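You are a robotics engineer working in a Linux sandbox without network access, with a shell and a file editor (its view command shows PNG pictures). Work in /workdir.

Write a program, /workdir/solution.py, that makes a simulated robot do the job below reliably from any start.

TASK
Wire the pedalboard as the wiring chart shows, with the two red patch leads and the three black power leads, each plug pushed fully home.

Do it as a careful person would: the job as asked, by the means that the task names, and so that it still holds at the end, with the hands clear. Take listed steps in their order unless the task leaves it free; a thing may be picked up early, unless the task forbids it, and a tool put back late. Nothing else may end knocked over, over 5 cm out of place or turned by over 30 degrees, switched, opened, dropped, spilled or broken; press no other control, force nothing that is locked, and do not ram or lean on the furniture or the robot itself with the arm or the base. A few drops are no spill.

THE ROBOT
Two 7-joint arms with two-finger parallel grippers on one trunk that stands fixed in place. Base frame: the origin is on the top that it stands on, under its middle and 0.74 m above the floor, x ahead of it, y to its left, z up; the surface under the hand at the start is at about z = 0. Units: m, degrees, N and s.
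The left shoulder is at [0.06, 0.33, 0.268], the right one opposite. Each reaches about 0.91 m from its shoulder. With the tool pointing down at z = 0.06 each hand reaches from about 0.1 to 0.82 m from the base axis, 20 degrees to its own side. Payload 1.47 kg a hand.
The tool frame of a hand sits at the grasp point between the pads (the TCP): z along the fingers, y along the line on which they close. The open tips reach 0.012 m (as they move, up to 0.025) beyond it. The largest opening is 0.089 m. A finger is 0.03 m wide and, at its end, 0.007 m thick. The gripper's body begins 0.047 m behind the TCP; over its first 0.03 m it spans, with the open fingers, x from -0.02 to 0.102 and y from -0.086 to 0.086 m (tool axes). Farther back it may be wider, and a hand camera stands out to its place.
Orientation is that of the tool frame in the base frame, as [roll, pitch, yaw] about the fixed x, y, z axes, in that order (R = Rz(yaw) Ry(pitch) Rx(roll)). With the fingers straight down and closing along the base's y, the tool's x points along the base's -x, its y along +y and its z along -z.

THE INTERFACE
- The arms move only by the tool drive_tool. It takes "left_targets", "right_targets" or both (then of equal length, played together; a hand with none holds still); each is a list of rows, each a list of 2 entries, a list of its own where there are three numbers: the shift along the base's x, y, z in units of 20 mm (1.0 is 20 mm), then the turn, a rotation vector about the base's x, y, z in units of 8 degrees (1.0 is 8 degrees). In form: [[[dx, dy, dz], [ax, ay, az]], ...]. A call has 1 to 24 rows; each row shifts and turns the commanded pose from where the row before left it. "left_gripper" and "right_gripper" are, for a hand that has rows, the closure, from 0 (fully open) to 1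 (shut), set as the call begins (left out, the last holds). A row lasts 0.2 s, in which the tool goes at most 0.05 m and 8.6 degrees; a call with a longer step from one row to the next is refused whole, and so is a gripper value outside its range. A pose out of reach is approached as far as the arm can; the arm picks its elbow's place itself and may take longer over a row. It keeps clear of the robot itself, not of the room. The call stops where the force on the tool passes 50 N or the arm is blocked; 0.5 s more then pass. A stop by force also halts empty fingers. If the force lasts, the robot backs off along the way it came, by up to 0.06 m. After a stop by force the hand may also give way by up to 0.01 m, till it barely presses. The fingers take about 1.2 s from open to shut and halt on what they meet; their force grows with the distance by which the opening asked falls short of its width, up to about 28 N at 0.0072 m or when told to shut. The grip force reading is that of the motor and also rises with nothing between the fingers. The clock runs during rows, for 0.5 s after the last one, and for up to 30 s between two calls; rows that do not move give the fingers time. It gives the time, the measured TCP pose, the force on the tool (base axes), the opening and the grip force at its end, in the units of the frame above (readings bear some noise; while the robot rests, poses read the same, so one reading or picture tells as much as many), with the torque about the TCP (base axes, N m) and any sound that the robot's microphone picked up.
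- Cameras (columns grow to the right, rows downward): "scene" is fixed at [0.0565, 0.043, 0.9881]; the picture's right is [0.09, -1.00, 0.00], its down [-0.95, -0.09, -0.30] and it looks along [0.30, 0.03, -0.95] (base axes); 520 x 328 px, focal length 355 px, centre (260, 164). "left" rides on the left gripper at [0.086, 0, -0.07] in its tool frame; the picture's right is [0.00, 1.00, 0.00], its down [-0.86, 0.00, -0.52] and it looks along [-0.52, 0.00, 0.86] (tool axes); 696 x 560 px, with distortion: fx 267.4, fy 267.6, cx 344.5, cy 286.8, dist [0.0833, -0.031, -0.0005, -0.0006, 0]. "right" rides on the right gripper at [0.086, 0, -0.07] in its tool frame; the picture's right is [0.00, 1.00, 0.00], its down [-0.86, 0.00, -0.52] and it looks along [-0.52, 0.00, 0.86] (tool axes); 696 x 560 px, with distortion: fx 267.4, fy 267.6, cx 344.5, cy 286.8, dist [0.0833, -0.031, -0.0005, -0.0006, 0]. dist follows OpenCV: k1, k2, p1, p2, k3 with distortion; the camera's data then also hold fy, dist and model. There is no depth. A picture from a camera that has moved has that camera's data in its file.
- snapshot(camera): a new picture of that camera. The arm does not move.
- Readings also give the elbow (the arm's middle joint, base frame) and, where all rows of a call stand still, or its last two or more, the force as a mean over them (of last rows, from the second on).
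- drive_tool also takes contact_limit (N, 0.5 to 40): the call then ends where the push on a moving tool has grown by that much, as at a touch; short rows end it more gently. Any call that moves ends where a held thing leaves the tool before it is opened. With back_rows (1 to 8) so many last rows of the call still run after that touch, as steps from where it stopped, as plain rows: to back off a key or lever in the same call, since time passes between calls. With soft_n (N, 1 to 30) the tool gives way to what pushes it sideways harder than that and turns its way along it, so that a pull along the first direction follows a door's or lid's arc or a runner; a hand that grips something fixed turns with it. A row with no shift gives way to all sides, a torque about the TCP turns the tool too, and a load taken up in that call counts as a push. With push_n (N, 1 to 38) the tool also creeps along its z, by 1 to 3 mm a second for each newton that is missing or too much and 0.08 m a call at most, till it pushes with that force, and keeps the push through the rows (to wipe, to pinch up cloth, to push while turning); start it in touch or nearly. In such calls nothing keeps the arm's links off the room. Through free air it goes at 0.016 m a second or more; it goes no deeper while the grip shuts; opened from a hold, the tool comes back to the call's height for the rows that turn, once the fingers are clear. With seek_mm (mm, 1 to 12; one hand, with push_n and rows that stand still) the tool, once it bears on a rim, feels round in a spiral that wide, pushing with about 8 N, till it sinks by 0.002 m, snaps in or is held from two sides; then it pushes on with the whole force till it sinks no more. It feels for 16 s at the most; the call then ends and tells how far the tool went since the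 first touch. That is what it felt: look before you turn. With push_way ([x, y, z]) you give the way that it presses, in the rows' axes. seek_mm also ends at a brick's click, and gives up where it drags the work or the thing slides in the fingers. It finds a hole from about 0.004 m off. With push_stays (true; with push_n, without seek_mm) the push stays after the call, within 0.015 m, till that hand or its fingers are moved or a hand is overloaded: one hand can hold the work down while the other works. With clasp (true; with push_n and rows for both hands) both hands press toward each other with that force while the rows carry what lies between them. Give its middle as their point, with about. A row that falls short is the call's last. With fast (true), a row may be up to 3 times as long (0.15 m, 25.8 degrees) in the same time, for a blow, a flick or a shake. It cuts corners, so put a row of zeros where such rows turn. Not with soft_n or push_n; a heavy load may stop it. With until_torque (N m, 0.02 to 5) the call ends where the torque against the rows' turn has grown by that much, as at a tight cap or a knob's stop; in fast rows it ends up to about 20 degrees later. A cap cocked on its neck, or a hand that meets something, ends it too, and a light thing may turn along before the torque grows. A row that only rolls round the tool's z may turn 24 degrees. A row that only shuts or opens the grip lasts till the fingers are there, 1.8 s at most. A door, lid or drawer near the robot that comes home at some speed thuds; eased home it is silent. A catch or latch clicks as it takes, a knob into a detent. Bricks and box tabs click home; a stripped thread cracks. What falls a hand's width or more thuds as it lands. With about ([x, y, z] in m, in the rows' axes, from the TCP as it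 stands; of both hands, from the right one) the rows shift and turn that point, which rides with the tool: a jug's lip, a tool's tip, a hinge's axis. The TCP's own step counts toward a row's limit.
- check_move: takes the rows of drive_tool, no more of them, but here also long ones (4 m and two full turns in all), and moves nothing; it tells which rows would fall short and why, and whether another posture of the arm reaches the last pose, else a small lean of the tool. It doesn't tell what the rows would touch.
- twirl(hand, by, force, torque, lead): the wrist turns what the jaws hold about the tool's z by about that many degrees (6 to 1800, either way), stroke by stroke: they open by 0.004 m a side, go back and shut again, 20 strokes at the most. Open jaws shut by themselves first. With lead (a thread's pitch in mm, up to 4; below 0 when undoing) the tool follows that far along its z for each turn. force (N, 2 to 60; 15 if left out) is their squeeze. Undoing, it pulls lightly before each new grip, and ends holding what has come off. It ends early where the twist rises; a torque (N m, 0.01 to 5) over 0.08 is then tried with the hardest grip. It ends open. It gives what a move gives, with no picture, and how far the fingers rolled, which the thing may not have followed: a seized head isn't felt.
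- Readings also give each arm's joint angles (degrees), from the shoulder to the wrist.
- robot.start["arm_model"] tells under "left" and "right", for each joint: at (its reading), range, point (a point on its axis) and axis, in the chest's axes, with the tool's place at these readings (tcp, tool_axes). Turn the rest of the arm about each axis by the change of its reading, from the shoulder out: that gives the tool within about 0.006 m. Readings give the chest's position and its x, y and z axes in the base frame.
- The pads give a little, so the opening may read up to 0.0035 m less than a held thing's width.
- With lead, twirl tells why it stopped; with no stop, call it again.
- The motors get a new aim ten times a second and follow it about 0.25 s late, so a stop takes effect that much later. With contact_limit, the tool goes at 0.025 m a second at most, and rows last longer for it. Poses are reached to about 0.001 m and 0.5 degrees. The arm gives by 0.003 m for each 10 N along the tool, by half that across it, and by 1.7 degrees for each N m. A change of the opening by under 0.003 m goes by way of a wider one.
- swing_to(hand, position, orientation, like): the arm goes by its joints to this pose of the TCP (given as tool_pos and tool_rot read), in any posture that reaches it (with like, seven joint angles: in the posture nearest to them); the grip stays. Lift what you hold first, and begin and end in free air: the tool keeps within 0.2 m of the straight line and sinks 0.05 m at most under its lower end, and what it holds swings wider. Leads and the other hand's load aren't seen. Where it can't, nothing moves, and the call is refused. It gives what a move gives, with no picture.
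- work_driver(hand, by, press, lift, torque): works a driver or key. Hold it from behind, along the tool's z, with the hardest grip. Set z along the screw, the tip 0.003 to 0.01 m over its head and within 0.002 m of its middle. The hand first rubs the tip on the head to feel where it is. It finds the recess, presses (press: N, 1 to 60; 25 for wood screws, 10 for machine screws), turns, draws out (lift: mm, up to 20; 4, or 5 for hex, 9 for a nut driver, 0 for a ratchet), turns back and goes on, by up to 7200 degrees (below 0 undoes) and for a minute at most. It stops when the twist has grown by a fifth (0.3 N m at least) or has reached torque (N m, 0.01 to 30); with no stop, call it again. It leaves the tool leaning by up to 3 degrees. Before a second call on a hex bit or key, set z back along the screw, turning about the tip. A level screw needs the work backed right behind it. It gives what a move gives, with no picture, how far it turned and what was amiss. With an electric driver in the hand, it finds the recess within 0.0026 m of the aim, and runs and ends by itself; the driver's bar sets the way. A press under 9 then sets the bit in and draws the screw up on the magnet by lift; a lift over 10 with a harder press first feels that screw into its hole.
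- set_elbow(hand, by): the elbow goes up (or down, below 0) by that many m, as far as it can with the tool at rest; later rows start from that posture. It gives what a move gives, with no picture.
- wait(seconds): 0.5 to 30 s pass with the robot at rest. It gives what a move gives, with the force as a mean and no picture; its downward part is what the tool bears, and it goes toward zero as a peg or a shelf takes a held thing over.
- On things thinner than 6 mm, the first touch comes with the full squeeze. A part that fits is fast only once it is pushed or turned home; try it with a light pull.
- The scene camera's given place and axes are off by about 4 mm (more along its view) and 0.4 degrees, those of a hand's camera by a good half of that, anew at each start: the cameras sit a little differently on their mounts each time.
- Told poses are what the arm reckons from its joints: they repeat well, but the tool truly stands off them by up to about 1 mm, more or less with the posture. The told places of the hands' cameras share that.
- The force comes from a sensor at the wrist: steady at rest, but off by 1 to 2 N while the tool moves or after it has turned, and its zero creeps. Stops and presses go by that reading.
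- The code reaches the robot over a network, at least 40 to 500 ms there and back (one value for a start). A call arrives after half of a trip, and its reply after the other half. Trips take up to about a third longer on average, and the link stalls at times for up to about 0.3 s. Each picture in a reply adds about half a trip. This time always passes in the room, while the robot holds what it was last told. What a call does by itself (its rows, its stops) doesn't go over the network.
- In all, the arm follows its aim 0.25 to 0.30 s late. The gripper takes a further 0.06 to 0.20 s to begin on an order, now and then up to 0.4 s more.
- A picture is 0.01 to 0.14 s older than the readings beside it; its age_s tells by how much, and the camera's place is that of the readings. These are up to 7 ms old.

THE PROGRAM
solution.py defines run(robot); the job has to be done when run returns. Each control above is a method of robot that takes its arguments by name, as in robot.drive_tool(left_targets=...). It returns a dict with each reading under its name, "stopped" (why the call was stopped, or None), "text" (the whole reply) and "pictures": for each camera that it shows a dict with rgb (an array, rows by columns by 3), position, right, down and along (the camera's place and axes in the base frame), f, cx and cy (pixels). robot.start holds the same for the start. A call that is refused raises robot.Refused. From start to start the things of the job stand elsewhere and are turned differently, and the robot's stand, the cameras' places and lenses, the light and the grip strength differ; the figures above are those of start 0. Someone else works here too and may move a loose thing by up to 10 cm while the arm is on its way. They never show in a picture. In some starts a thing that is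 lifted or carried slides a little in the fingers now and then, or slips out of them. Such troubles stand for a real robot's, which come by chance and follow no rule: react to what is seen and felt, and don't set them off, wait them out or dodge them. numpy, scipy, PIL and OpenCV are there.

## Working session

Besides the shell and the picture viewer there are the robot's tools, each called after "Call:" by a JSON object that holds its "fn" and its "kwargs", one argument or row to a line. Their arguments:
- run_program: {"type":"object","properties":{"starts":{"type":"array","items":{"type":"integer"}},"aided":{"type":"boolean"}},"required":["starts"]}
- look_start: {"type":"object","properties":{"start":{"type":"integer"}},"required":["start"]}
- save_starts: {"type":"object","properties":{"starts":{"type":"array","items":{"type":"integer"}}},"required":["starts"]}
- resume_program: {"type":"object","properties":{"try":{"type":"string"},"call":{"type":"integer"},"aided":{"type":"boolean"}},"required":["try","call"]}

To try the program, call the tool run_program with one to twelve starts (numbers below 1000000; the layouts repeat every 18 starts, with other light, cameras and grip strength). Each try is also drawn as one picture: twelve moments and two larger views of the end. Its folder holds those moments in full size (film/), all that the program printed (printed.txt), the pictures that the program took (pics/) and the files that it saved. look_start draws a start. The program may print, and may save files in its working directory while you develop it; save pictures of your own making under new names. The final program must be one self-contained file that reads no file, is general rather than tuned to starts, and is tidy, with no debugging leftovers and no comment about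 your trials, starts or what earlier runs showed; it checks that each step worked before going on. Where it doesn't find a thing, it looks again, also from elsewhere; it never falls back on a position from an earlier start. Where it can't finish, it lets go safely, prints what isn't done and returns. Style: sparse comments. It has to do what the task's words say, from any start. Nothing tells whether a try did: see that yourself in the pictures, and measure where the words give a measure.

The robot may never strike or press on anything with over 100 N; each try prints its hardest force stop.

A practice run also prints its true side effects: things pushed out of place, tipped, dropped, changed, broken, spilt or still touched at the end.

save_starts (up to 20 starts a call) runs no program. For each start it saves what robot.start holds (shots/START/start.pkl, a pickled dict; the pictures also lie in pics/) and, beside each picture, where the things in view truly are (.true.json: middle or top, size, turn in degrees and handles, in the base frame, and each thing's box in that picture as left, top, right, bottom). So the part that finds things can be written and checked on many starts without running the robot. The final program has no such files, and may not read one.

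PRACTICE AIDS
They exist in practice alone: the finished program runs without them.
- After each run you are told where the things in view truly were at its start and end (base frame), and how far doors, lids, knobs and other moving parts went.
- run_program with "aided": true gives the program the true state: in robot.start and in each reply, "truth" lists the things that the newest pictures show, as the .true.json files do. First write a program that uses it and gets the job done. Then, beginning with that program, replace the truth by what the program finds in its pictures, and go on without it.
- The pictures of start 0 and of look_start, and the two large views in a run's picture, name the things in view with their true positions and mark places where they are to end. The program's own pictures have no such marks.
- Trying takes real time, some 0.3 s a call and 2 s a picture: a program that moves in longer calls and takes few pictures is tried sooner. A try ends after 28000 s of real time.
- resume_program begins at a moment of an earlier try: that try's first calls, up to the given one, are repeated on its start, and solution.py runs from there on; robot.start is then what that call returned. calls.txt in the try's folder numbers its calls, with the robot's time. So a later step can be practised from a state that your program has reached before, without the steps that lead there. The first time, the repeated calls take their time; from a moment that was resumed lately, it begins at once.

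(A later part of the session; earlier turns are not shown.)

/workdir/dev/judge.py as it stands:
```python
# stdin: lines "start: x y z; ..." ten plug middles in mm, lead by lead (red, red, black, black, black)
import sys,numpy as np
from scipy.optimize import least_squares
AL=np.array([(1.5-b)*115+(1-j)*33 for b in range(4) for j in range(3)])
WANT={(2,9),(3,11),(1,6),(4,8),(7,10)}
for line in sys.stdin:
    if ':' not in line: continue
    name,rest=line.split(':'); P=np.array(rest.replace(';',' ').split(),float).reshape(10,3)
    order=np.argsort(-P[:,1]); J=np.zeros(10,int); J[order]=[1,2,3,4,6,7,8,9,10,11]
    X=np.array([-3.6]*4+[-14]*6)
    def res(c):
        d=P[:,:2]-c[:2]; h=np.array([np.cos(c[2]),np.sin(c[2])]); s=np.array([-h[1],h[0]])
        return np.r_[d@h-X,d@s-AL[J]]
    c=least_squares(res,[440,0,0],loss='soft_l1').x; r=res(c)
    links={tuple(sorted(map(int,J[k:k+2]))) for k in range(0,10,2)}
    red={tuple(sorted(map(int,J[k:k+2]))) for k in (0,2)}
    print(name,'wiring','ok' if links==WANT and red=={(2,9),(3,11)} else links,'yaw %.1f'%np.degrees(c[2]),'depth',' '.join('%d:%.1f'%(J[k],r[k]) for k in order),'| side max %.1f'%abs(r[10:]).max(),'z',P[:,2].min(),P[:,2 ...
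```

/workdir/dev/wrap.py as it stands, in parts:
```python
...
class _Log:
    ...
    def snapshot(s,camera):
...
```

```bash
cd /workdir && ls runs/038_start3007 runs/038_start3007/film && ls runs/038_start3007/pics | head -60 && head -12 runs/038_start3007/printed.txt && head -130 runs/038_start3007/calls.txt | cut -c1-260
```

```text
runs/038_start3007:
calls.txt
film
film.png
pics
printed.txt
solution.py

runs/038_start3007/film:
00_0s.png
01_33s.png
02_73s.png
03_138s.png
04_205s.png
05_283s.png
06_393s.png
07_541s.png
08_707s.png
09_878s.png
10_1030s.png
11_1189s.png
000_left.json
000_left.png
000_right.json
000_right.png
000_scene.json
000_scene.png
006_right.json
006_right.png
009_right.json
009_right.png
011_right.json
011_right.png
013_right.json
013_right.png
017_right.json
017_right.png
021_right.json
021_right.png
025_left.json
025_left.png
027_left.json
027_left.png
030_left.json
030_left.png
034_left.json
034_left.png
037_left.json
037_left.png
041_right.json
041_right.png
069_right.json
069_right.png
072_right.json
072_right.png
074_right.json
074_right.png
077_right.json
077_right.png
079_right.json
079_right.png
082_right.json
082_right.png
103_right.json
103_right.png
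105_right.json
105_right.png
107_right.json
107_right.png
110_right.json
110_right.png
112_right.json
112_right.png
115_right.json
115_right.png
117_right.json
117_right.png
119_right.json
119_right.png
123_left.json
123_left.png
Trying again: the cable is still caught under the board
Trying again: the lead caught or slipped: stopped in row 9 (right hand): the force on the tool changed by as much as was asked; the commanded pose now lies on the row's line, as far along as the tool got
Trying again: a cable offers no grip
Trying again: the lead caught or slipped: stopped in row 16 (left hand): the force on the tool changed by as much as was asked; the commanded pose now lies on the row's line, as far along as the tool got
Trying again: the pedalboard wasn't found
Trying again: the pedalboard wasn't found
Trying again: the pedalboard wasn't found
Trying again: the pedalboard wasn't found
Trying again: the pedalboard wasn't found
Trying again: the pedalboard wasn't found
Trying again: the pedalboard wasn't found
Trying again: the pedalboard wasn't found
1 1.7 s drive_tool
2 3.8 s drive_tool
3 5.8 s swing_to
4 8.2 s swing_to
5 8.5 s snapshot
6 11.3 s swing_to
7 11.7 s snapshot
8 14.2 s swing_to
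9 14.5 s snapshot
10 16.2 s swing_to
11 16.5 s snapshot
12 17.8 s drive_tool
13 19.0 s swing_to
14 19.4 s snapshot
15 20.7 s drive_tool
16 22.4 s swing_to
17 22.7 s snapshot
18 25.9 s swing_to
19 28.2 s swing_to
20 28.5 s snapshot
21 30.1 s swing_to
22 30.4 s snapshot
23 31.7 s drive_tool
24 33.0 s swing_to
25 33.3 s snapshot
26 34.6 s drive_tool
27 36.3 s swing_to
28 36.6 s snapshot
29 39.2 s swing_to
30 39.5 s snapshot
31 48.1 s swing_to
32 50.5 s swing_to
33 50.8 s snapshot
34 52.9 s swing_to
35 53.2 s check_move
36 54.9 s drive_tool
37 56.5 s drive_tool
38 57.5 s drive_tool
39 59.2 s drive_tool
40 62.3 s swing_to
41 62.6 s check_move
42 67.0 s drive_tool
43 69.6 s drive_tool
44 72.7 s drive_tool
45 74.0 s drive_tool
46 76.1 s drive_tool
47 78.9 s swing_to
48 86.3 s drive_tool
49 88.0 s drive_tool
50 89.4 s drive_tool
51 90.8 s drive_tool
52 92.4 s drive_tool
53 95.2 s swing_to
54 95.5 s snapshot
55 97.5 s swing_to
56 97.8 s snapshot
57 100.1 s swing_to
58 100.4 s snapshot
59 107.5 s swing_to
60 107.8 s snapshot
61 110.4 s swing_to
62 110.7 s snapshot
63 120.2 s swing_to
64 120.5 s snapshot
65 123.8 s swing_to
66 124.1 s check_move
67 125.8 s drive_tool
68 127.4 s drive_tool
69 128.7 s drive_tool
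70 130.9 s drive_tool
71 132.6 s drive_tool
72 137.7 s drive_tool
73 145.5 s drive_tool
74 154.9 s drive_tool
75 156.6 s drive_tool
76 157.9 s drive_tool
77 159.2 s drive_tool
78 160.6 s drive_tool
79 164.2 s swing_to
80 164.6 s snapshot
81 166.5 s swing_to
82 166.8 s snapshot
83 168.8 s swing_to
84 169.2 s snapshot
85 175.5 s swing_to
86 175.8 s snapshot
87 178.6 s swing_to
88 178.9 s snapshot
89 186.9 s swing_to
90 187.2 s snapshot
91 192.4 s swing_to
92 192.7 s snapshot
93 195.6 s swing_to
94 195.9 s snapshot
95 204.9 s swing_to
96 212.3 s swing_to
97 212.6 s snapshot
98 215.4 s swing_to
99 215.8 s check_move
100 217.4 s drive_tool
101 219.1 s drive_tool
102 220.1 s drive_tool
103 221.6 s drive_tool
104 227.7 s drive_tool
105 241.2 s drive_tool
106 254.7 s drive_tool
107 256.4 s drive_tool
108 257.7 s drive_tool
109 259.1 s drive_tool
110 260.2 s drive_tool
111 265.9 s swing_to
112 266.1 s snapshot
113 268.4 s swing_to
114 268.7 s snapshot
115 270.7 s swing_to
116 271.0 s snapshot
117 273.9 s swing_to
118 274.2 s snapshot
119 276.4 s swing_to
120 276.8 s snapshot
121 279.9 s swing_to
122 280.2 s snapshot
123 282.6 s swing_to
124 282.9 s snapshot
125 285.0 s swing_to
126 285.4 s snapshot
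127 288.4 s swing_to
128 288.7 s snapshot
129 291.4 s swing_to
130 291.8 s snapshot
```

View /workdir/runs/038_start3007/film.png

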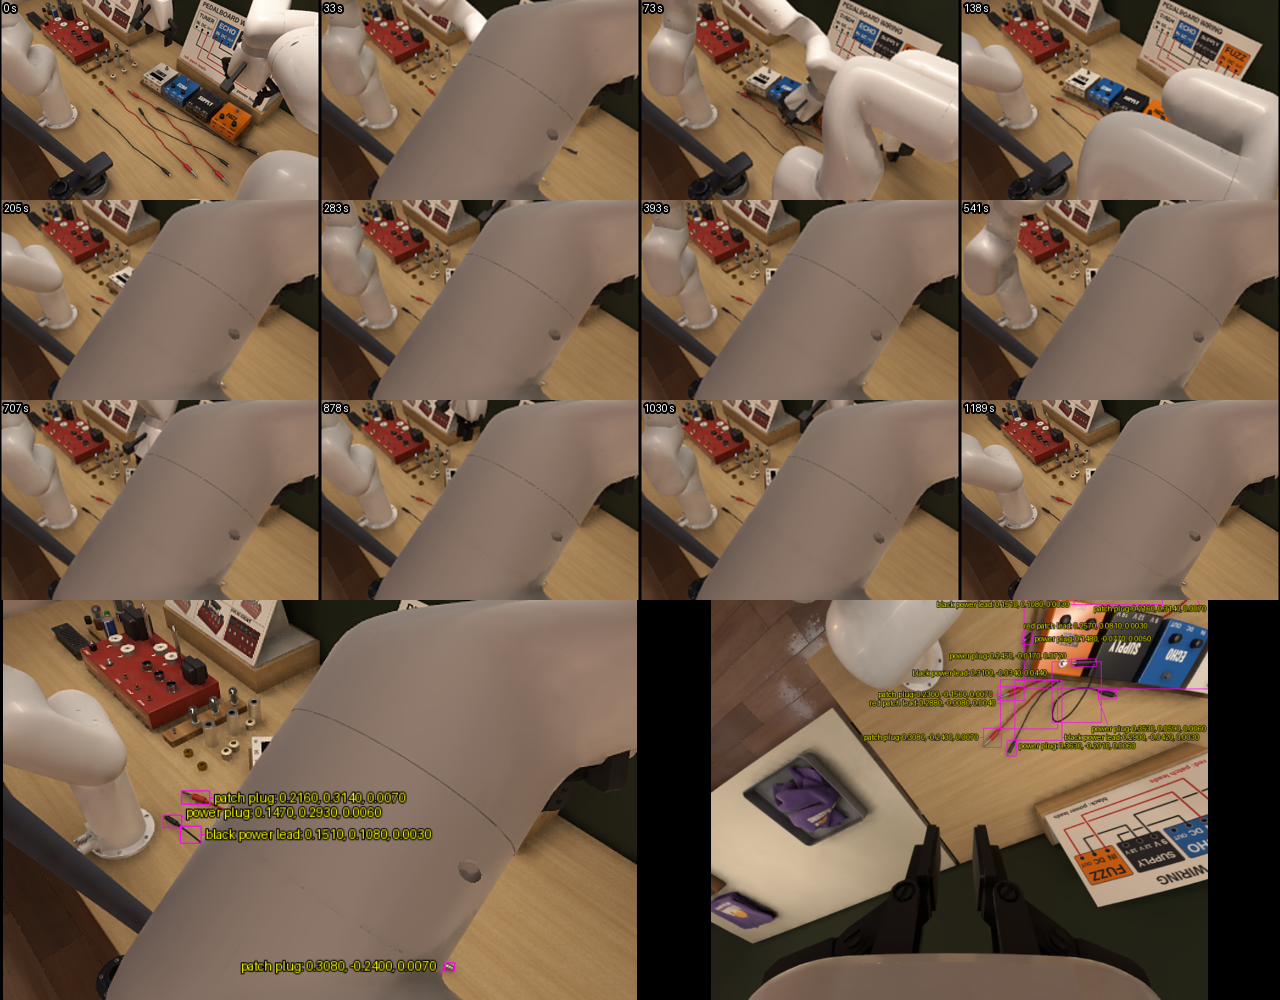

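```bash
cd /workdir && ls runs/038_start3007/pics/*.png | sed -n 4,45p | xargs -n1 basename | tr '\n' ' '; cat runs/038_start3007/pics/041_right.json; cat src/50_arms.py; cat dev/wrap.py; cat dev/mont.py
```

```text
006_right.png 009_right.png 011_right.png 013_right.png 017_right.png 021_right.png 025_left.png 027_left.png 030_left.png 034_left.png 037_left.png 041_right.png 069_right.png 072_right.png 074_right.png 077_right.png 079_right.png 082_right.png 103_right.png 105_right.png 107_right.png 110_right.png 112_right.png 115_right.png 117_right.png 119_right.png 123_left.png 142_left.png 145_left.png 147_left.png 149_left.png 151_left.png 153_left.png 156_left.png 158_left.png 160_left.png 162_left.png 164_left.png 167_left.png 169_left.png 171_left.png 173_left.png {"position": [0.4836, -0.2531, 0.231], "right": [0.951, 0.3093, 0.0028], "down": [0.2932, -0.9041, 0.3107], "along": [0.0987, -0.2946, -0.9505], "f": 267.4, "cx": 344.5, "cy": 286.8, "fy": 267.6, "dist": [0.0833, -0.031, -0.0005, -0.0006, 0], "model": "radial", "age_s": 0.043}class Arms:
    """Moves the hands through waypoints and keeps track of what they were told."""
    FULL_GAP = 0.0888

    def __init__(self, robot):
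        self.robot = robot
        self.reading = robot.start
        self.sounds = ""
        self.chains = {hand: Chain(robot.start, hand) for hand in HANDS}
        self.aim = {hand: self._measured(hand, 0.0) for hand in HANDS}
        self.camera_shift = {hand: np.zeros(3) for hand in HANDS}

    def _measured(self, hand, near):
        turned = Rotation.from_euler("xyz", self.reading[f"{hand}_tool_rot"], degrees=True)
        yaw, pitch, roll = (turned * Rotation.from_euler("y", -np.pi)).as_euler("ZYX")
        return Pose(np.array(self.reading[f"{hand}_tool_pos"], float), near + wrap(yaw - near), -pitch, roll)

    def pose(self, hand):
        return self._measured(hand, self.aim[hand].yaw)

    def force(self, hand):
        return np.array(self.reading[f"{hand}_wrist_force"], float)

    def gap(self, hand):
        return self.reading[f"{hand}_finger_gap"]

    def heard(self, sound):
        """Whether there was such a sound since this was last asked."""
        was, self.sounds = sound in self.sounds, self.sounds.replace(sound, "")
        return was

    @staticmethod
    def _rows(course):
        return [[((b.place - a.place) / 0.02).tolist(),
                 ((b.rotation() * a.rotation().inv()).as_rotvec(degrees=True) / 8).tolist()]
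                for a, b in zip(course, course[1:])]

    def can_follow(self, hand, waypoints):
        rows = self._rows(course_through([self.aim[hand], *waypoints], 0.4, 1.0))
        return "fall short" not in self.robot.check_move(**{f"{hand}_targets": rows[:24]})["text"]

    def move(self, hand, *waypoints, gap=None, step=0.04, turn=0.13, rest=0, loaded=False, **options):
        """Plays waypoints. Returns False if the hand was stopped or fell short."""
        course = course_through([self.aim[hand], *waypoints], step, turn) + [waypoints[-1]] * rest
        if gap is not None:
            options[f"{hand}_gripper"] = float(np.clip(1 - gap / self.FULL_GAP, 0, 1))
        for first in range(0, len(course) - 1, 24):
            part = course[first:first + 25]
            self.reading = self.robot.drive_tool(**{f"{hand}_targets": self._rows(part)}, **options)
            self.sounds += " ".join(line for line in self.reading["text"].splitlines() if line.startswith("heard"))
            error = self._measured(hand, part[-1].yaw).numbers() - part[-1].numbers()
            allowed = 0.008 + 0.0005 * loaded * np.linalg.norm(self.force(hand))
            failed = self.reading["stopped"] or np.linalg.norm(error / [1, 1, 1, 8, 8, 8]) > allowed
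            # Under load the hand gives way while its command stands; a free hand's command goes on from near where it is.
            share = 1 if failed or "push_n" in options else 0 if loaded else 0.3
            self.aim[hand] = Pose.of(part[-1].numbers() + share * error)
            if failed:
                return False
        return True

    def grip(self, hand, gap):
        return self.move(hand, self.aim[hand], gap=gap, loaded=True)

    def swing(self, hand, pose, joints):
        """The robot's search for a way may fail by chance, so it is asked several times."""
        for _ in range(4):
            try:
                self.reading = self.robot.swing_to(hand=hand, position=pose.place.tolist(), like=np.degrees(joints).tolist(),
                                                   orientation=pose.rotation().as_euler("xyz", degrees=True).tolist())
            except self.robot.Refused as refusal:
                note("REFUSED", hand, np.round(pose.numbers(), 2), np.degrees(joints).round(), refusal)
                continue
            self.aim[hand] = self._measured(hand, pose.yaw)
            if abs(np.degrees(joints) - self.reading[f"{hand}_joint angles"]).max() > 15: note("POSTURE", np.degrees(joints).round(), self.reading[f"{hand}_joint angles"])
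            return not self.reading["stopped"]
        return False

    def look(self, hand):
        return View(self.robot.snapshot(camera=hand)["pictures"][hand], self.gap(hand), self.camera_shift[hand])




# ---- development logging ----
import pickle as _pk, time as _tm, sys as _sys, traceback as _tb
_lf=open('log.txt','w',buffering=1)
def note(*a): print(*a,file=_lf)
def _r3(x): return [round(float(v),1) for v in x]
class _Log:
    def __init__(s,robot):
        s._r=robot; s.start=robot.start; s.Refused=robot.Refused; s.n=0; s.last=robot.start; s.truth=robot.start.get('truth')
    def snapshot(s,camera):
        r=s._r.snapshot(camera=camera); s.n+=1
        p=dict(r['pictures'][camera]); p['png']=cv2.imencode('.png',p.pop('rgb'))[1]
        p['state']={k:v for k,v in s.last.items() if k not in('pictures','text','arm_model','truth')}
        p['truth']=s.truth=r.get('truth'); p['hand']=camera
        f=_sys._getframe(1); p['shift']=getattr(f.f_locals.get('self'),'camera_shift',{}).get(camera)
        f=f.f_back
        while f.f_code.co_name in('look_from','look_down','<listcomp>'): f=f.f_back
        if f.f_code.co_name=='<listcomp>': f=f.f_back
        p['where']=f.f_code.co_name
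        job=f.f_locals.get('self'); b=getattr(job,'board',None)
        p['board']=None if b is None else (b.origin,b.yaw); p['seated']={j:k.name for j,k in getattr(job,'seated',{}).items()}
        _pk.dump(p,open('p%03d_%s.pkl'%(s.n,p['where'].strip('_')),'wb'))
        note('   [%d] snapshot %s %s'%(s.n,camera,p['where']))
        return r
    def check_move(s,**k):
        r=s._r.check_move(**k); s.n+=1; note('   [%d] check'%s.n,list(k),repr(r.get('text'))[:400]); return r
    def __getattr__(s,name):
        def call(**k):
            r=getattr(s._r,name)(**k); s.n+=1; s.last=r
            hs=[h for h in('left','right') if h+'_targets' in k or k.get('hand')==h]
            ex=[l for l in r['text'].split('\n') if not l.startswith(('left_','right_','chest','time','left joints','right joints'))]
            f=_sys._getframe(1)
            while f.f_code.co_name in('go','move','grip','swing','begin','look_from','<listcomp>'): f=f.f_back
            note('   [%d] %.1fs %s%s'%(s.n,r['time_s'],f.f_code.co_name,'~' if name=='swing_to' else ''),*['%s %s %s J%s F%s g%.1f'%(h[0],_r3(np.array(r[h+'_tool_pos'])*1000),r[h+'_tool_rot'],str([round(j) for j in r[h+'_joint angles']]).replace(' ',''),r[h+'_wrist_force'],r[h+'_finger_gap']*1000) for h in hs],' | '.join(ex)[:300])
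            return r
        return call
_run=run
def run(robot):
    t=_tm.time(); c=_tm.process_time()
    try: _run(_Log(robot))
    except Exception:
        note(_tb.format_exc()); raise
    finally: note('real',round(_tm.time()-t),'cpu',round(_tm.process_time()-c))
import sys,cv2,numpy as np,pickle
def load(f):
    if f.endswith('.pkl'): return cv2.cvtColor(pickle.load(open(f,'rb'))['rgb'],cv2.COLOR_RGB2BGR)
    return cv2.imread(f)
def mont(ims,cols,out,scale=1):
    h=max(i.shape[0] for i in ims); w=max(i.shape[1] for i in ims)
    ims=[cv2.copyMakeBorder(i,0,h-i.shape[0],0,w-i.shape[1],cv2.BORDER_CONSTANT) for i in ims]
    while len(ims)%cols: ims.append(np.zeros_like(ims[0]))
    m=np.vstack([np.hstack(ims[r:r+cols]) for r in range(0,len(ims),cols)])
    if scale!=1: m=cv2.resize(m,None,fx=scale,fy=scale,interpolation=cv2.INTER_AREA if scale<1 else cv2.INTER_CUBIC)
    cv2.imwrite(out,m)
if __name__=='__main__':
    mont([load(f) for f in sys.argv[4:]],int(sys.argv[2]),sys.argv[1],float(sys.argv[3]))
```

```bash
cd /workdir && P=runs/038_start3007/pics; python dev/mont.py v/a.png 3 0.8 $P/037_left.png $P/041_right.png $P/069_right.png $P/077_right.png $P/079_right.png $P/082_right.png $P/103_right.png $P/115_right.png $P/117_right.png; python dev/mont.py v/b.png 3 0.8 $P/119_right.png $P/123_left.png $P/142_left.png $P/145_left.png $P/147_left.png $P/149_left.png
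```

```text
(no output)
```

View /workdir/v/a.png

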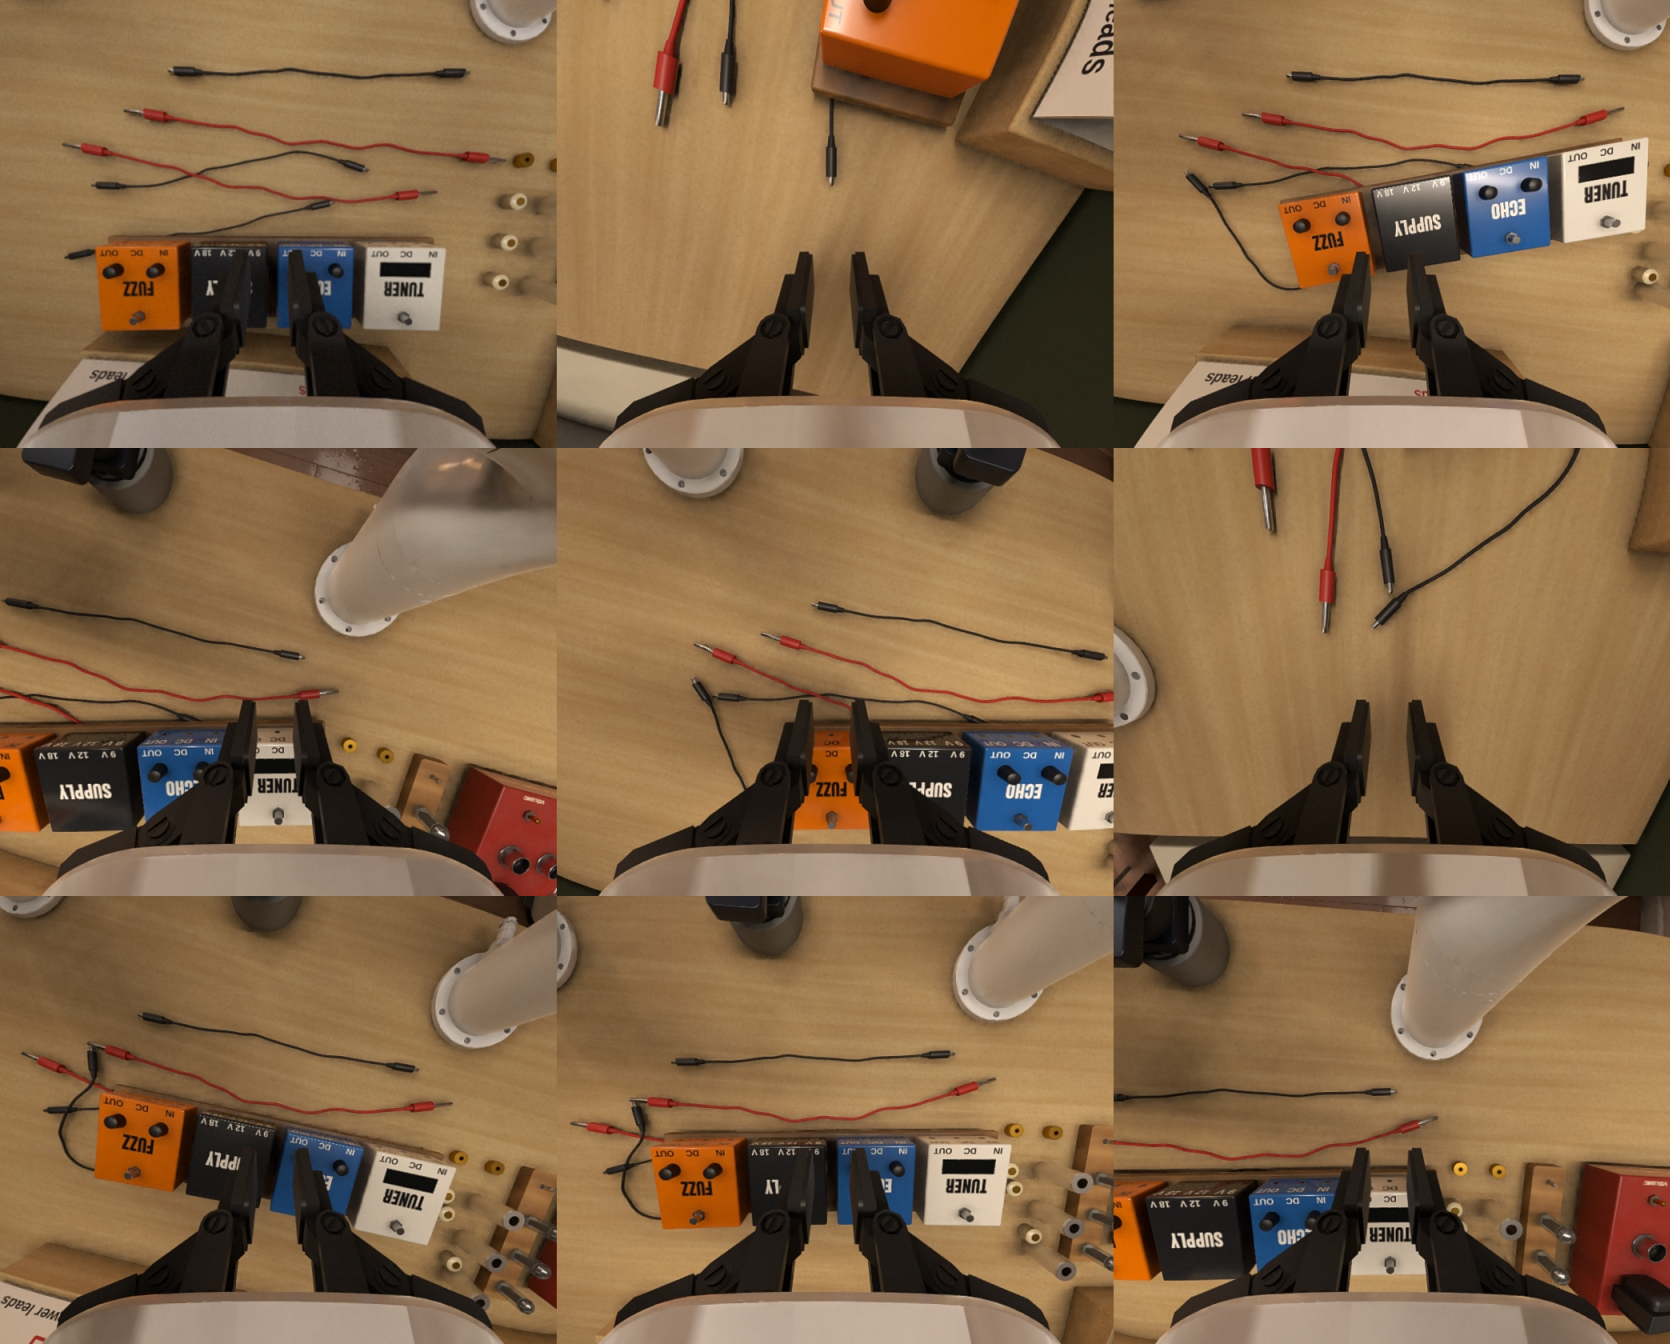

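View /workdir/v/b.png

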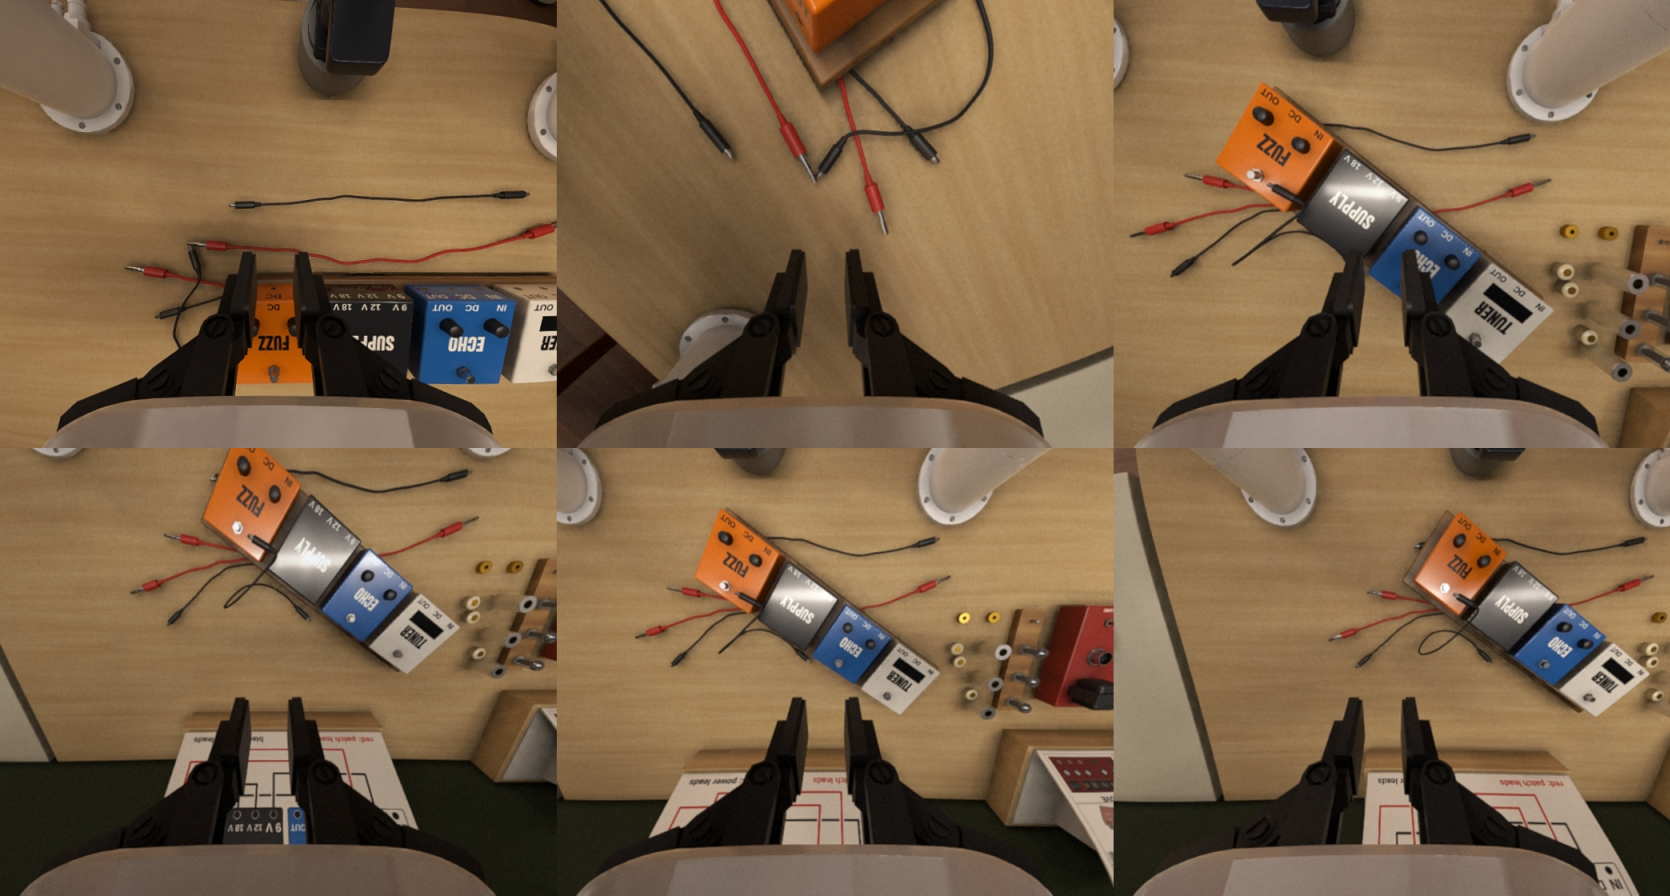

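```bash
cd /workdir && cat > solution.py <<'E'
def run(robot):
    print(robot.start["text"])
    robot.snapshot(camera="scene")
E
ls runs | grep -E "start(1|19|37|55|73|91|109|127|1009|2017)$"; cat dev/exp_pin.py | head -60
```

```text
005_start19
012_start37
015_start37
016_start37
017_start37
018_start37
020_start55
021_start73
022_start91
025_start109
026_start109
029_start1009
037_start2017
def run(robot):
    job=Job(robot); A=job.arms; job.hand='right' if A.aim['right'].place[2]<A.aim['left'].place[2] else 'left'
    A.camera_shift['left'][:]=[-.0015,.0016,-.0006]; A.camera_shift['right'][:]=[-.0012,.0018,.0094]
    job.board=Board(np.array(BO),BY); job.links=[(POWER,1,6),(POWER,4,8),(POWER,7,10),(PATCH,2,9),(PATCH,3,11)]
    job.views=[job.overview()]; B=job.board
    job.find_leads()
    plug=max((e for l in job.leads for e in l.ends),key=lambda e:B.local(e.middle)[0])
    job.use('right'); grip=job.look_closely(plug)
    job.begin([grip.turned(t).way_down() for t in (0,2*np.pi,-2*np.pi)],['right']); h='right'
    pose=job.come_down(grip); z=A.force(h)
    job.hand='left'
    brace=Pose(B.world([-0.02,-0.09,0.075]),B.yaw)
    job.begin([[at_height(brace,SWING_Z),brace]],['left']); job.move(brace,gap=0.012)
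    A.move('left',brace,rest=8,push_n=10,push_way=heading(B.yaw).tolist(),push_stays=True,loaded=True)
    print(A.reading['text'][-300:],B.local(A.pose('left').place),A.force('left'))
    job.hand='right'
    way=heading(B.yaw-np.pi/2-ANG)
    A.move(h,A.aim[h].shifted(0.008*UP),loaded=True)
    for k in range(24):
        turn=np.clip(wrap(B.yaw-np.pi/2-ANG-A.aim[h].yaw),-0.12,0.12)
        A.move(h,A.aim[h].shifted(0.005*way).turned(turn),loaded=True)
        f=(A.force(h)-z)@B.axes().T; print(k,np.round(B.local(A.pose(h).place)*1000).astype(int),f.round(0),round(A.gap(h)*1000,1),np.round(B.local(A.pose('left').place)*1000).astype(int)[:2],A.force('left').round()[:2],A.sounds); A.sounds=''
        if np.linalg.norm(f)>32 or A.gap(h)<0.003: break
    job.let_go(0.022); job.park(); job.hand='left'; A.move('left',brace.shifted(-0.01*heading(B.yaw)),loaded=True); v=job.look_from(B.world([-0.055,0,0.34]),B.yaw,-25)
    b,m=fit_board([v],B); b,m=fit_board([v],b); print(B.local(b.origin),np.degrees(b.yaw-B.yaw),m)
ANG=1.05
BO=[0.43196847100587304, 0.033966462600763386, 0.0];BY=0.09555018138181665
```

Call:
{"fn": "resume_program", "kwargs": {
  "try": "runs/038_start3007",
  "call": 44,
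  "aided": true
}}

```text
start 3007: the program ran to its end; ended at 73 s after 1 calls; force stops 1, the hardest at 234 N; side effects: va knob2 was pushed out of place; pb lead2 b is still touched; picture: runs/039_start3007/film.png
truly, at the start (base frame, m): red patch lead middle [0.349, -0.003, 0.004]; patch plug middle [0.341, 0.237, 0.007], turned 11.0 degrees; patch plug middle [0.325, -0.244, 0.007], turned 176.0 degrees; red patch lead middle [0.275, 0.081, 0.003]; patch plug middle [0.281, 0.323, 0.007], turned 12.0 degrees; patch plug middle [0.268, -0.161, 0.007], turned 159.0 degrees; black power lead middle [0.427, -0.077, 0.002]; power plug middle [0.369, 0.101, 0.005], turned 18.0 degrees; power plug middle [0.482, -0.255, 0.005], turned -162.0 degrees; black power lead middle [0.327, -0.037, 0.002]; power plug middle [0.306, 0.143, 0.005], turned 166.0 degrees; power plug middle [0.374, -0.217, 0.005], turned 5.0 degrees; black power lead middle [0.187, 0.073, 0.002]; power plug middle [0.171, 0.26, 0.005], turned -175.0 degrees; power plug middle [0.205, -0.112, 0.005], turned 6.0 degrees; pedalboard middle [0.488, 0.039, 0.04], turned -85.0 degrees
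truly, at the end (base frame, m): red patch lead middle [0.34, -0.007, 0.006]; patch plug middle [0.31, 0.225, 0.007], turned 25.0 degrees; patch plug middle [0.312, -0.246, 0.007], turned 172.0 degrees; red patch lead middle [0.266, 0.08, 0.003]; patch plug middle [0.216, 0.314, 0.007], turned -167.0 degrees; patch plug middle [0.268, -0.161, 0.007], turned 167.0 degrees; black power lead middle [0.504, -0.136, 0.003]; power plug middle [0.394, -0.035, 0.006], turned -112.0 degrees; power plug middle [0.452, -0.269, 0.014], turned 142.0 degrees; black power lead middle [0.326, -0.037, 0.002]; power plug middle [0.306, 0.144, 0.006], turned 1.0 degrees; power plug middle [0.373, -0.217, 0.006], turned 8.0 degrees; black power lead middle [0.187, 0.073, 0.002]; power plug middle [0.171, 0.26, 0.005], turned -175.0 degrees; pedalboard middle [0.379, 0.121, 0.045], turned -74.0 degrees; brass thumb nut middle [0.278, 0.384, 0.006], turned -90.0 degrees
time_s: 72.7
left_tool_pos: [0.268, 0.0527, 0.0871]
left_tool_rot: [146.2, -21.0, -156.3]
left_wrist_force: [-15.6, 13.4, 2.3]
left_ft_torque: [-0.89, -0.92, 0.13]
left_finger_gap: 0.0496
left_grip_force: 0.1
left_joint angles: [43.9, 20.2, 5.1, 117.1, 5.3, 81.3, -116.0]
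left_elbow: [0.1649, 0.2232, 0.525]
right_tool_pos: [0.4535, -0.2674, 0.0342]
right_tool_rot: [-179.9, -0.3, 51.6]
right_wrist_force: [1.2, -2.8, -1.1]
right_ft_torque: [0.41, 0.16, -0.05]
right_finger_gap: 0.0107
right_grip_force: 28.3
right_joint angles: [13.5, 8.7, -4.4, 144.0, 2.1, 27.2, -44.3]
right_elbow: [0.154, -0.311, 0.55]
right joints allow a turn about the tool's z of: [260.0, -140.0]
the left wrist leant on something, up to 56 N
chest position: [0.0001, -0.0, 0.2681]
chest axes: [[1.0, 0.0001, -0.0003], [-0.0001, 1.0, -0.0001], [0.0003, 0.0001, 1.0]]
stops so far: 1, the hardest at 234 N
stopped in row 12 (left hand): the force on the tool passed its limit at 234 N (the readings are from after the stop); the commanded pose is now the measured one
```

```bash
cd /workdir && python dev/judge.py <<E
3009: 429 158 34;454 -119 34;434 109 34;460 -184 34;426 76 34;440 -71 34;416 190 34;434 -5 34;436 -38 34;447 -152 34
3011: 448 131 34;447 -147 34;448 82 34;447 -213 34;438 164 34;437 -32 34;438 49 34;437 -98 34;437 -65 34;437 -180 34
3012: 443 74 34;456 -221 34;441 123 34;453 -155 34;429 155 34;438 -41 34;434 41 34;441 -106 34;439 -73 34;444 -188 34
3013: 435 162 34;414 -132 34;438 211 34;419 -66 34;422 130 34;412 -17 34;414 16 34;406 -99 34;430 245 34;417 49 34
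3015: 428 144 34;426 -151 34;428 193 34;426 -85 34;417 111 34;416 -36 34;417 -3 34;416 -118 34;418 226 34;417 30 34
3018: 470 142 34;272 -53 34;435 108 34;225 -99 34;485 172 34;347 35 33;405 93 34;300 -11 34;323 13 34;242 -69 34
3019: 414 114 34;436 -163 34;418 66 34;441 -228 34;401 146 34;417 -49 34;410 32 34;422 -115 34;420 -82 34;429 -196 34
3020: 444 72 34;461 -222 34;441 121 34;457 -156 34;435 39 34;444 -108 34;429 154 34;440 -42 34;442 -75 34;449 -189 34
3021: 427 152 34;429 -126 34;427 103 34;429 -192 34;417 185 34;417 -11 34;417 70 34;418 -77 34;418 -44 34;419 -159 34
3022: 417 136 34;434 -142 34;420 87 34;438 -207 34;412 53 34;421 -93 34;405 168 34;417 -27 34;419 -60 34;426 -175 34
3023: 430 123 34;437 -154 34;431 74 34;439 -220 34;422 41 34;425 -106 34;425 -73 34;428 -188 34;418 156 34;424 -40 34
E
for r in 017_start37 018_start37 020_start55 021_start73 022_start91 025_start109 026_start109; do echo == $r; grep -h -B1 -A1 "work_free" runs/$r/log.txt | cut -c1-230 | head -12; done; cat src/20_board.py | sed -n 1,60p
```

```text
3009 wiring ok yaw 5.2 depth 1:0.0 2:-0.3 3:0.3 4:-0.2 6:0.5 7:-0.5 8:0.5 9:-0.3 10:0.2 11:-0.1 | side max 1.1 z 34.0 34.0
3011 wiring ok yaw -0.2 depth 1:0.1 2:-0.2 3:-0.0 4:0.5 6:-0.2 7:-0.1 8:0.0 9:-0.2 10:0.3 11:0.0 | side max 0.6 z 34.0 34.0
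3012 wiring ok yaw 2.5 depth 1:-0.1 2:0.1 3:-0.1 4:-0.1 6:0.3 7:-0.1 8:0.4 9:-0.1 10:-0.2 11:-0.0 | side max 1.0 z 34.0 34.0
3013 wiring ok yaw -4.0 depth 1:-0.1 2:-0.2 3:0.2 4:-0.1 6:0.5 7:-0.2 8:0.1 9:0.1 10:-0.1 11:-0.3 | side max 0.8 z 34.0 34.0
3015 wiring ok yaw -0.4 depth 1:0.0 2:-0.2 3:0.1 4:-0.2 6:0.3 7:0.5 8:-0.3 9:-0.4 10:0.2 11:0.0 | side max 0.6 z 34.0 34.0
3018 wiring ok yaw 314.6 depth 1:-0.1 2:0.3 3:-0.1 4:-0.1 6:0.4 7:-0.8 8:0.1 9:-0.0 10:0.7 11:-0.3 | side max 2.3 z 33.0 34.0
3019 wiring ok yaw 4.6 depth 1:-0.1 2:-0.1 3:0.1 4:-0.2 6:0.3 7:0.6 8:-0.0 9:-0.3 10:0.5 11:-0.5 | side max 1.1 z 34.0 34.0
3020 wiring ok yaw 3.3 depth 1:0.3 2:-0.1 3:0.1 4:-0.4 6:-0.1 7:-0.0 8:0.0 9:-0.2 10:0.3 11:0.0 | side max 1.1 z 34.0 34.0
3021 wiring ok yaw 0.4 depth 1:0.6 2:-0.0 3:-0.3 4:-0.1 6:-0.6 7:0.1 8:-0.1 9:0.2 10:0.4 11:-0.2 | side max 0.7 z 34.0 34.0
3022 wiring ok yaw 3.5 depth 1:0.1 2:-0.2 3:-0.2 4:0.1 6:0.2 7:0.2 8:0.2 9:-0.2 10:0.2 11:-0.2 | side max 1.1 z 34.0 34.0
3023 wiring ok yaw 1.5 depth 1:-0.5 2:0.2 3:-0.1 4:0.4 6:0.2 7:0.3 8:-0.6 9:-0.3 10:0.2 11:-0.1 | side max 1.0 z 34.0 34.0
== 017_start37
== 018_start37
== 020_start55
options [(np.float64(0.0), 'left', [47, 15, 0, 109, 0, 55, -127], 0)]
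   [40] 62.2s work_free~ l [417.7, -58.9, 160.3] [-179.9, -0.1, -174.4] J[45,15,3,110,-1,56,-126] F[0.1, 0.3, -0.4] g21.6 
   [41] check ['left_targets'] 'every row is in reach'
   [42] 66.5s work_free l [417.7, -59.5, 75.2] [-179.9, -0.2, -174.4] J[44,23,4,114,-2,43,-126] F[0.0, -0.2, 0.0] g11.6 
   [43] 68.9s work_free l [426.0, -60.6, 75.0] [179.8, -0.4, -174.6] J[43,24,4,112,-2,45,-127] F[-11.7, 0.3, 4.5] g12.1 
   [44] 74.4s work_free r [411.9, -295.7, 34.7] [179.7, 0.0, 30.7] J[39,2,-33,153,2,25,-26] F[-0.2, -0.3, -0.3] g10.9 
   [45] 76.7s work_free r [376.8, -315.8, 35.0] [179.7, 0.0, 30.7] J[36,-5,-35,160,-8,24,-22] F[-0.1, 0.3, -0.1] g10.9 
   [46] 78.6s work_free l [417.5, -59.4, 74.4] [-179.9, 0.5, -174.3] J[44,23,4,114,-3,43,-125] F[0.0, -0.1, -0.2] g11.6 
   [47] 79.9s park l [417.5, -59.2, 159.6] [-179.9, 0.5, -174.3] J[43,15,5,110,-2,55,-126] F[-0.3, -0.2, -0.6] g21.6 
== 021_start73
options [(np.float64(0.0), 'left', [47, 15, 0, 110, 0, 55, -127], 0)]
   [40] 61.6s work_free~ l [418.8, -58.0, 159.2] [-179.9, -0.2, -174.3] J[45,15,2,110,0,55,-127] F[-0.1, 0.2, -0.4] g22.1 
   [41] check ['left_targets'] 'every row is in reach'
   [42] 66.2s work_free l [419.2, -58.2, 75.4] [-179.9, 0.2, -174.3] J[44,23,3,114,-2,43,-126] F[0.2, 0.0, 0.4] g12.2 
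   [43] 68.8s work_free l [425.9, -58.8, 75.5] [179.5, -0.5, -174.5] J[44,24,3,112,-2,45,-127] F[-12.2, 1.1, 5.1] g12.2 
   [44] 74.5s work_free r [399.0, -302.6, 33.7] [-179.9, 0.0, 31.2] J[13,0,-8,156,0,24,-27] F[0.5, -0.7, -0.3] g10.9 
   [45] 76.4s work_free r [378.4, -313.8, 33.7] [-179.9, 0.0, 31.2] J[12,-3,-9,160,-1,24,-28] F[0.1, 0.2, -0.1] g10.9 
   [46] 77.7s work_free l [424.8, -55.8, 75.2] [-179.8, 0.6, -173.9] J[44,23,3,114,-2,43,-126] F[0.0, 0.1, 0.3] g12.2 
   [47] 79.2s park l [425.0, -55.3, 159.7] [-179.8, 0.5, -173.9] J[43,15,4,110,-2,55,-126] F[0.1, 0.2, 0.1] g22.1 
== 022_start91
options [(np.float64(0.0), 'left', [47, 15, 0, 110, 0, 55, -127], 0)]
   [40] 50.3s work_free~ l [418.2, -58.1, 160.1] [180.0, -0.2, -174.4] J[45,15,3,110,-1,56,-127] F[-0.2, 0.0, 0.7] g21.6 
   [41] check ['left_targets'] 'every row is in reach'
   [42] 54.5s work_free l [419.5, -56.4, 75.1] [-179.9, -0.2, -174.4] J[44,23,3,114,-2,43,-126] F[0.2, 0.2, -0.1] g11.5 
   [43] 56.9s work_free l [426.0, -57.6, 74.8] [179.8, -0.4, -174.5] J[43,24,4,112,-2,44,-127] F[-11.4, -0.8, 4.1] g12.1 
   [44] 62.3s work_free r [395.6, -303.4, 34.2] [179.9, -0.2, 31.1] J[13,-1,-9,157,0,24,-26] F[-0.2, 1.1, 0.5] g10.8 
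   [45] 63.8s work_free r [377.9, -314.3, 34.8] [179.9, -0.2, 31.1] J[12,-4,-10,160,-2,24,-27] F[-0.1, -0.1, -0.2] g10.8 
   [46] 64.8s work_free l [424.3, -54.7, 74.7] [-179.7, 0.5, -173.9] J[43,23,4,114,-2,42,-126] F[0.0, 0.1, 0.1] g11.5 
   [47] 66.0s park l [424.2, -54.7, 160.1] [-179.7, 0.5, -173.9] J[42,15,5,110,-2,55,-126] F[0.2, 0.5, -0.2] g21.6 
== 025_start109
== 026_start109
options [(np.float64(0.0), 'left', [47, 15, 0, 110, 0, 55, -127], 0)]
   [40] 54.4s work_free~ l [420.0, -57.0, 159.4] [180.0, -0.1, -173.9] J[44,15,3,110,-1,56,-126] F[0.4, -0.2, 0.5] g22.0 
   [41] check ['left_targets'] 'every row is in reach'
   [42] 58.6s work_free l [420.0, -56.4, 75.8] [180.0, -0.1, -174.3] J[43,23,4,114,-2,43,-126] F[0.2, 0.1, 0.3] g12.1 
   [43] 61.2s work_free l [426.1, -57.3, 75.7] [179.7, -0.8, -174.5] J[43,24,4,112,-2,45,-127] F[-12.0, 1.2, 4.6] g12.3 
   [44] 66.7s work_free r [397.7, -303.0, 34.4] [180.0, 0.2, 31.1] J[14,0,-9,156,0,25,-26] F[0.1, -0.5, -0.8] g10.8 
   [45] 68.2s work_free r [380.1, -313.9, 34.1] [180.0, 0.2, 31.1] J[12,-3,-10,159,-2,24,-27] F[0.1, -0.1, 0.0] g10.8 
   [46] 69.3s work_free l [425.5, -55.2, 74.4] [-179.8, 0.7, -174.1] J[43,23,4,114,-3,42,-126] F[-0.2, -0.1, -0.1] g12.1 
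   [47] 70.6s park l [425.1, -54.6, 160.1] [-179.7, 0.7, -174.2] J[42,15,5,110,-2,55,-126] F[-0.2, 0.2, -0.2] g22.0 
@dataclass
class Board:
    """origin lies under the middle of the row of jacks; yaw is the way in which plugs go in."""
    origin: np.ndarray
    yaw: float

    def world(self, local):
        return self.origin + np.asarray(local, float) @ self.axes()

    def local(self, points):
        return (np.asarray(points) - self.origin) @ self.axes().T

    def axes(self):
        return np.array([heading(self.yaw), beside(self.yaw), UP])

    def jack(self, number):
        return self.world([0, JACK_ALONG[number], JACK_Z])

    def moved(self, ahead, along, turn):
        return Board(self.world([ahead, along, 0]), self.yaw + turn)

    def apart(self, other):
        return max(np.linalg.norm(self.jack(j) - other.jack(j)) for j in (0, 11))


def box_middle(box):
    return (1.5 - box) * BOX_PITCH


def rough_board(views):
    """The best place for the four painted tops, over the whole table."""
    step = 0.004
    axis = np.arange(-0.5, 0.5, step)
    plane = np.stack([*np.meshgrid(axis + 0.45, axis, indexing="ij"), np.full((len(axis),) * 2, BOX_TOP)], -1)
    paints = [view.paints() for view in views]
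    seen = sum(view.sees(plane).astype(np.float32) for view in views)
    maps = [sum(view.at(paint[box], plane) for view, paint in zip(views, paints)) / np.maximum(seen, 1) for box in range(4)]
    middle = (len(axis) - 1) / 2
    best = (-np.inf, None)
    for yaw in np.radians(np.arange(-80, 81, 2.5)):
        turn = cv2.getRotationMatrix2D((middle, middle), -np.degrees(yaw), 1)
        score = 0
        for box, weight in enumerate((0.7, 1.2, 0.7, 1.2)):
            turned = cv2.warpAffine(maps[box].astype(np.float32), turn, (len(axis),) * 2)
            inside = cv2.blur(turned, (25, 27))
            around = cv2.blur(turned, (35, 27)) * 35 / 10 - inside * 25 / 10
            around += np.roll(cv2.blur(turned, (25, 7)), -17, axis=0)
            score = score + weight * np.roll(inside - 0.4 * around, -round(box_middle(box) / step), axis=1)
        row, column = np.unravel_index(np.argmax(score), score.shape)
        if score[row, column] > best[0]:
            centre = np.array([0.45 - step / 2, -step / 2, 0])
            centre = centre + ((row - middle) * heading(yaw) + (column - middle) * beside(yaw)) * step
            best = (score[row, column], Board(centre - heading(yaw) * BOX_DEPTH / 2, yaw))
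    return best[1]


def box_edges(box):
    """Points on a box's edges and the ways out of it there, in the board's axes."""
    spread = np.linspace(0.08, 0.92, 14)[:, None]
    left, right = box_middle(box) + BOX_WIDTH / 2, box_middle(box) - BOX_WIDTH / 2grep: runs/025_start109/log.txt: No such file or directory
```

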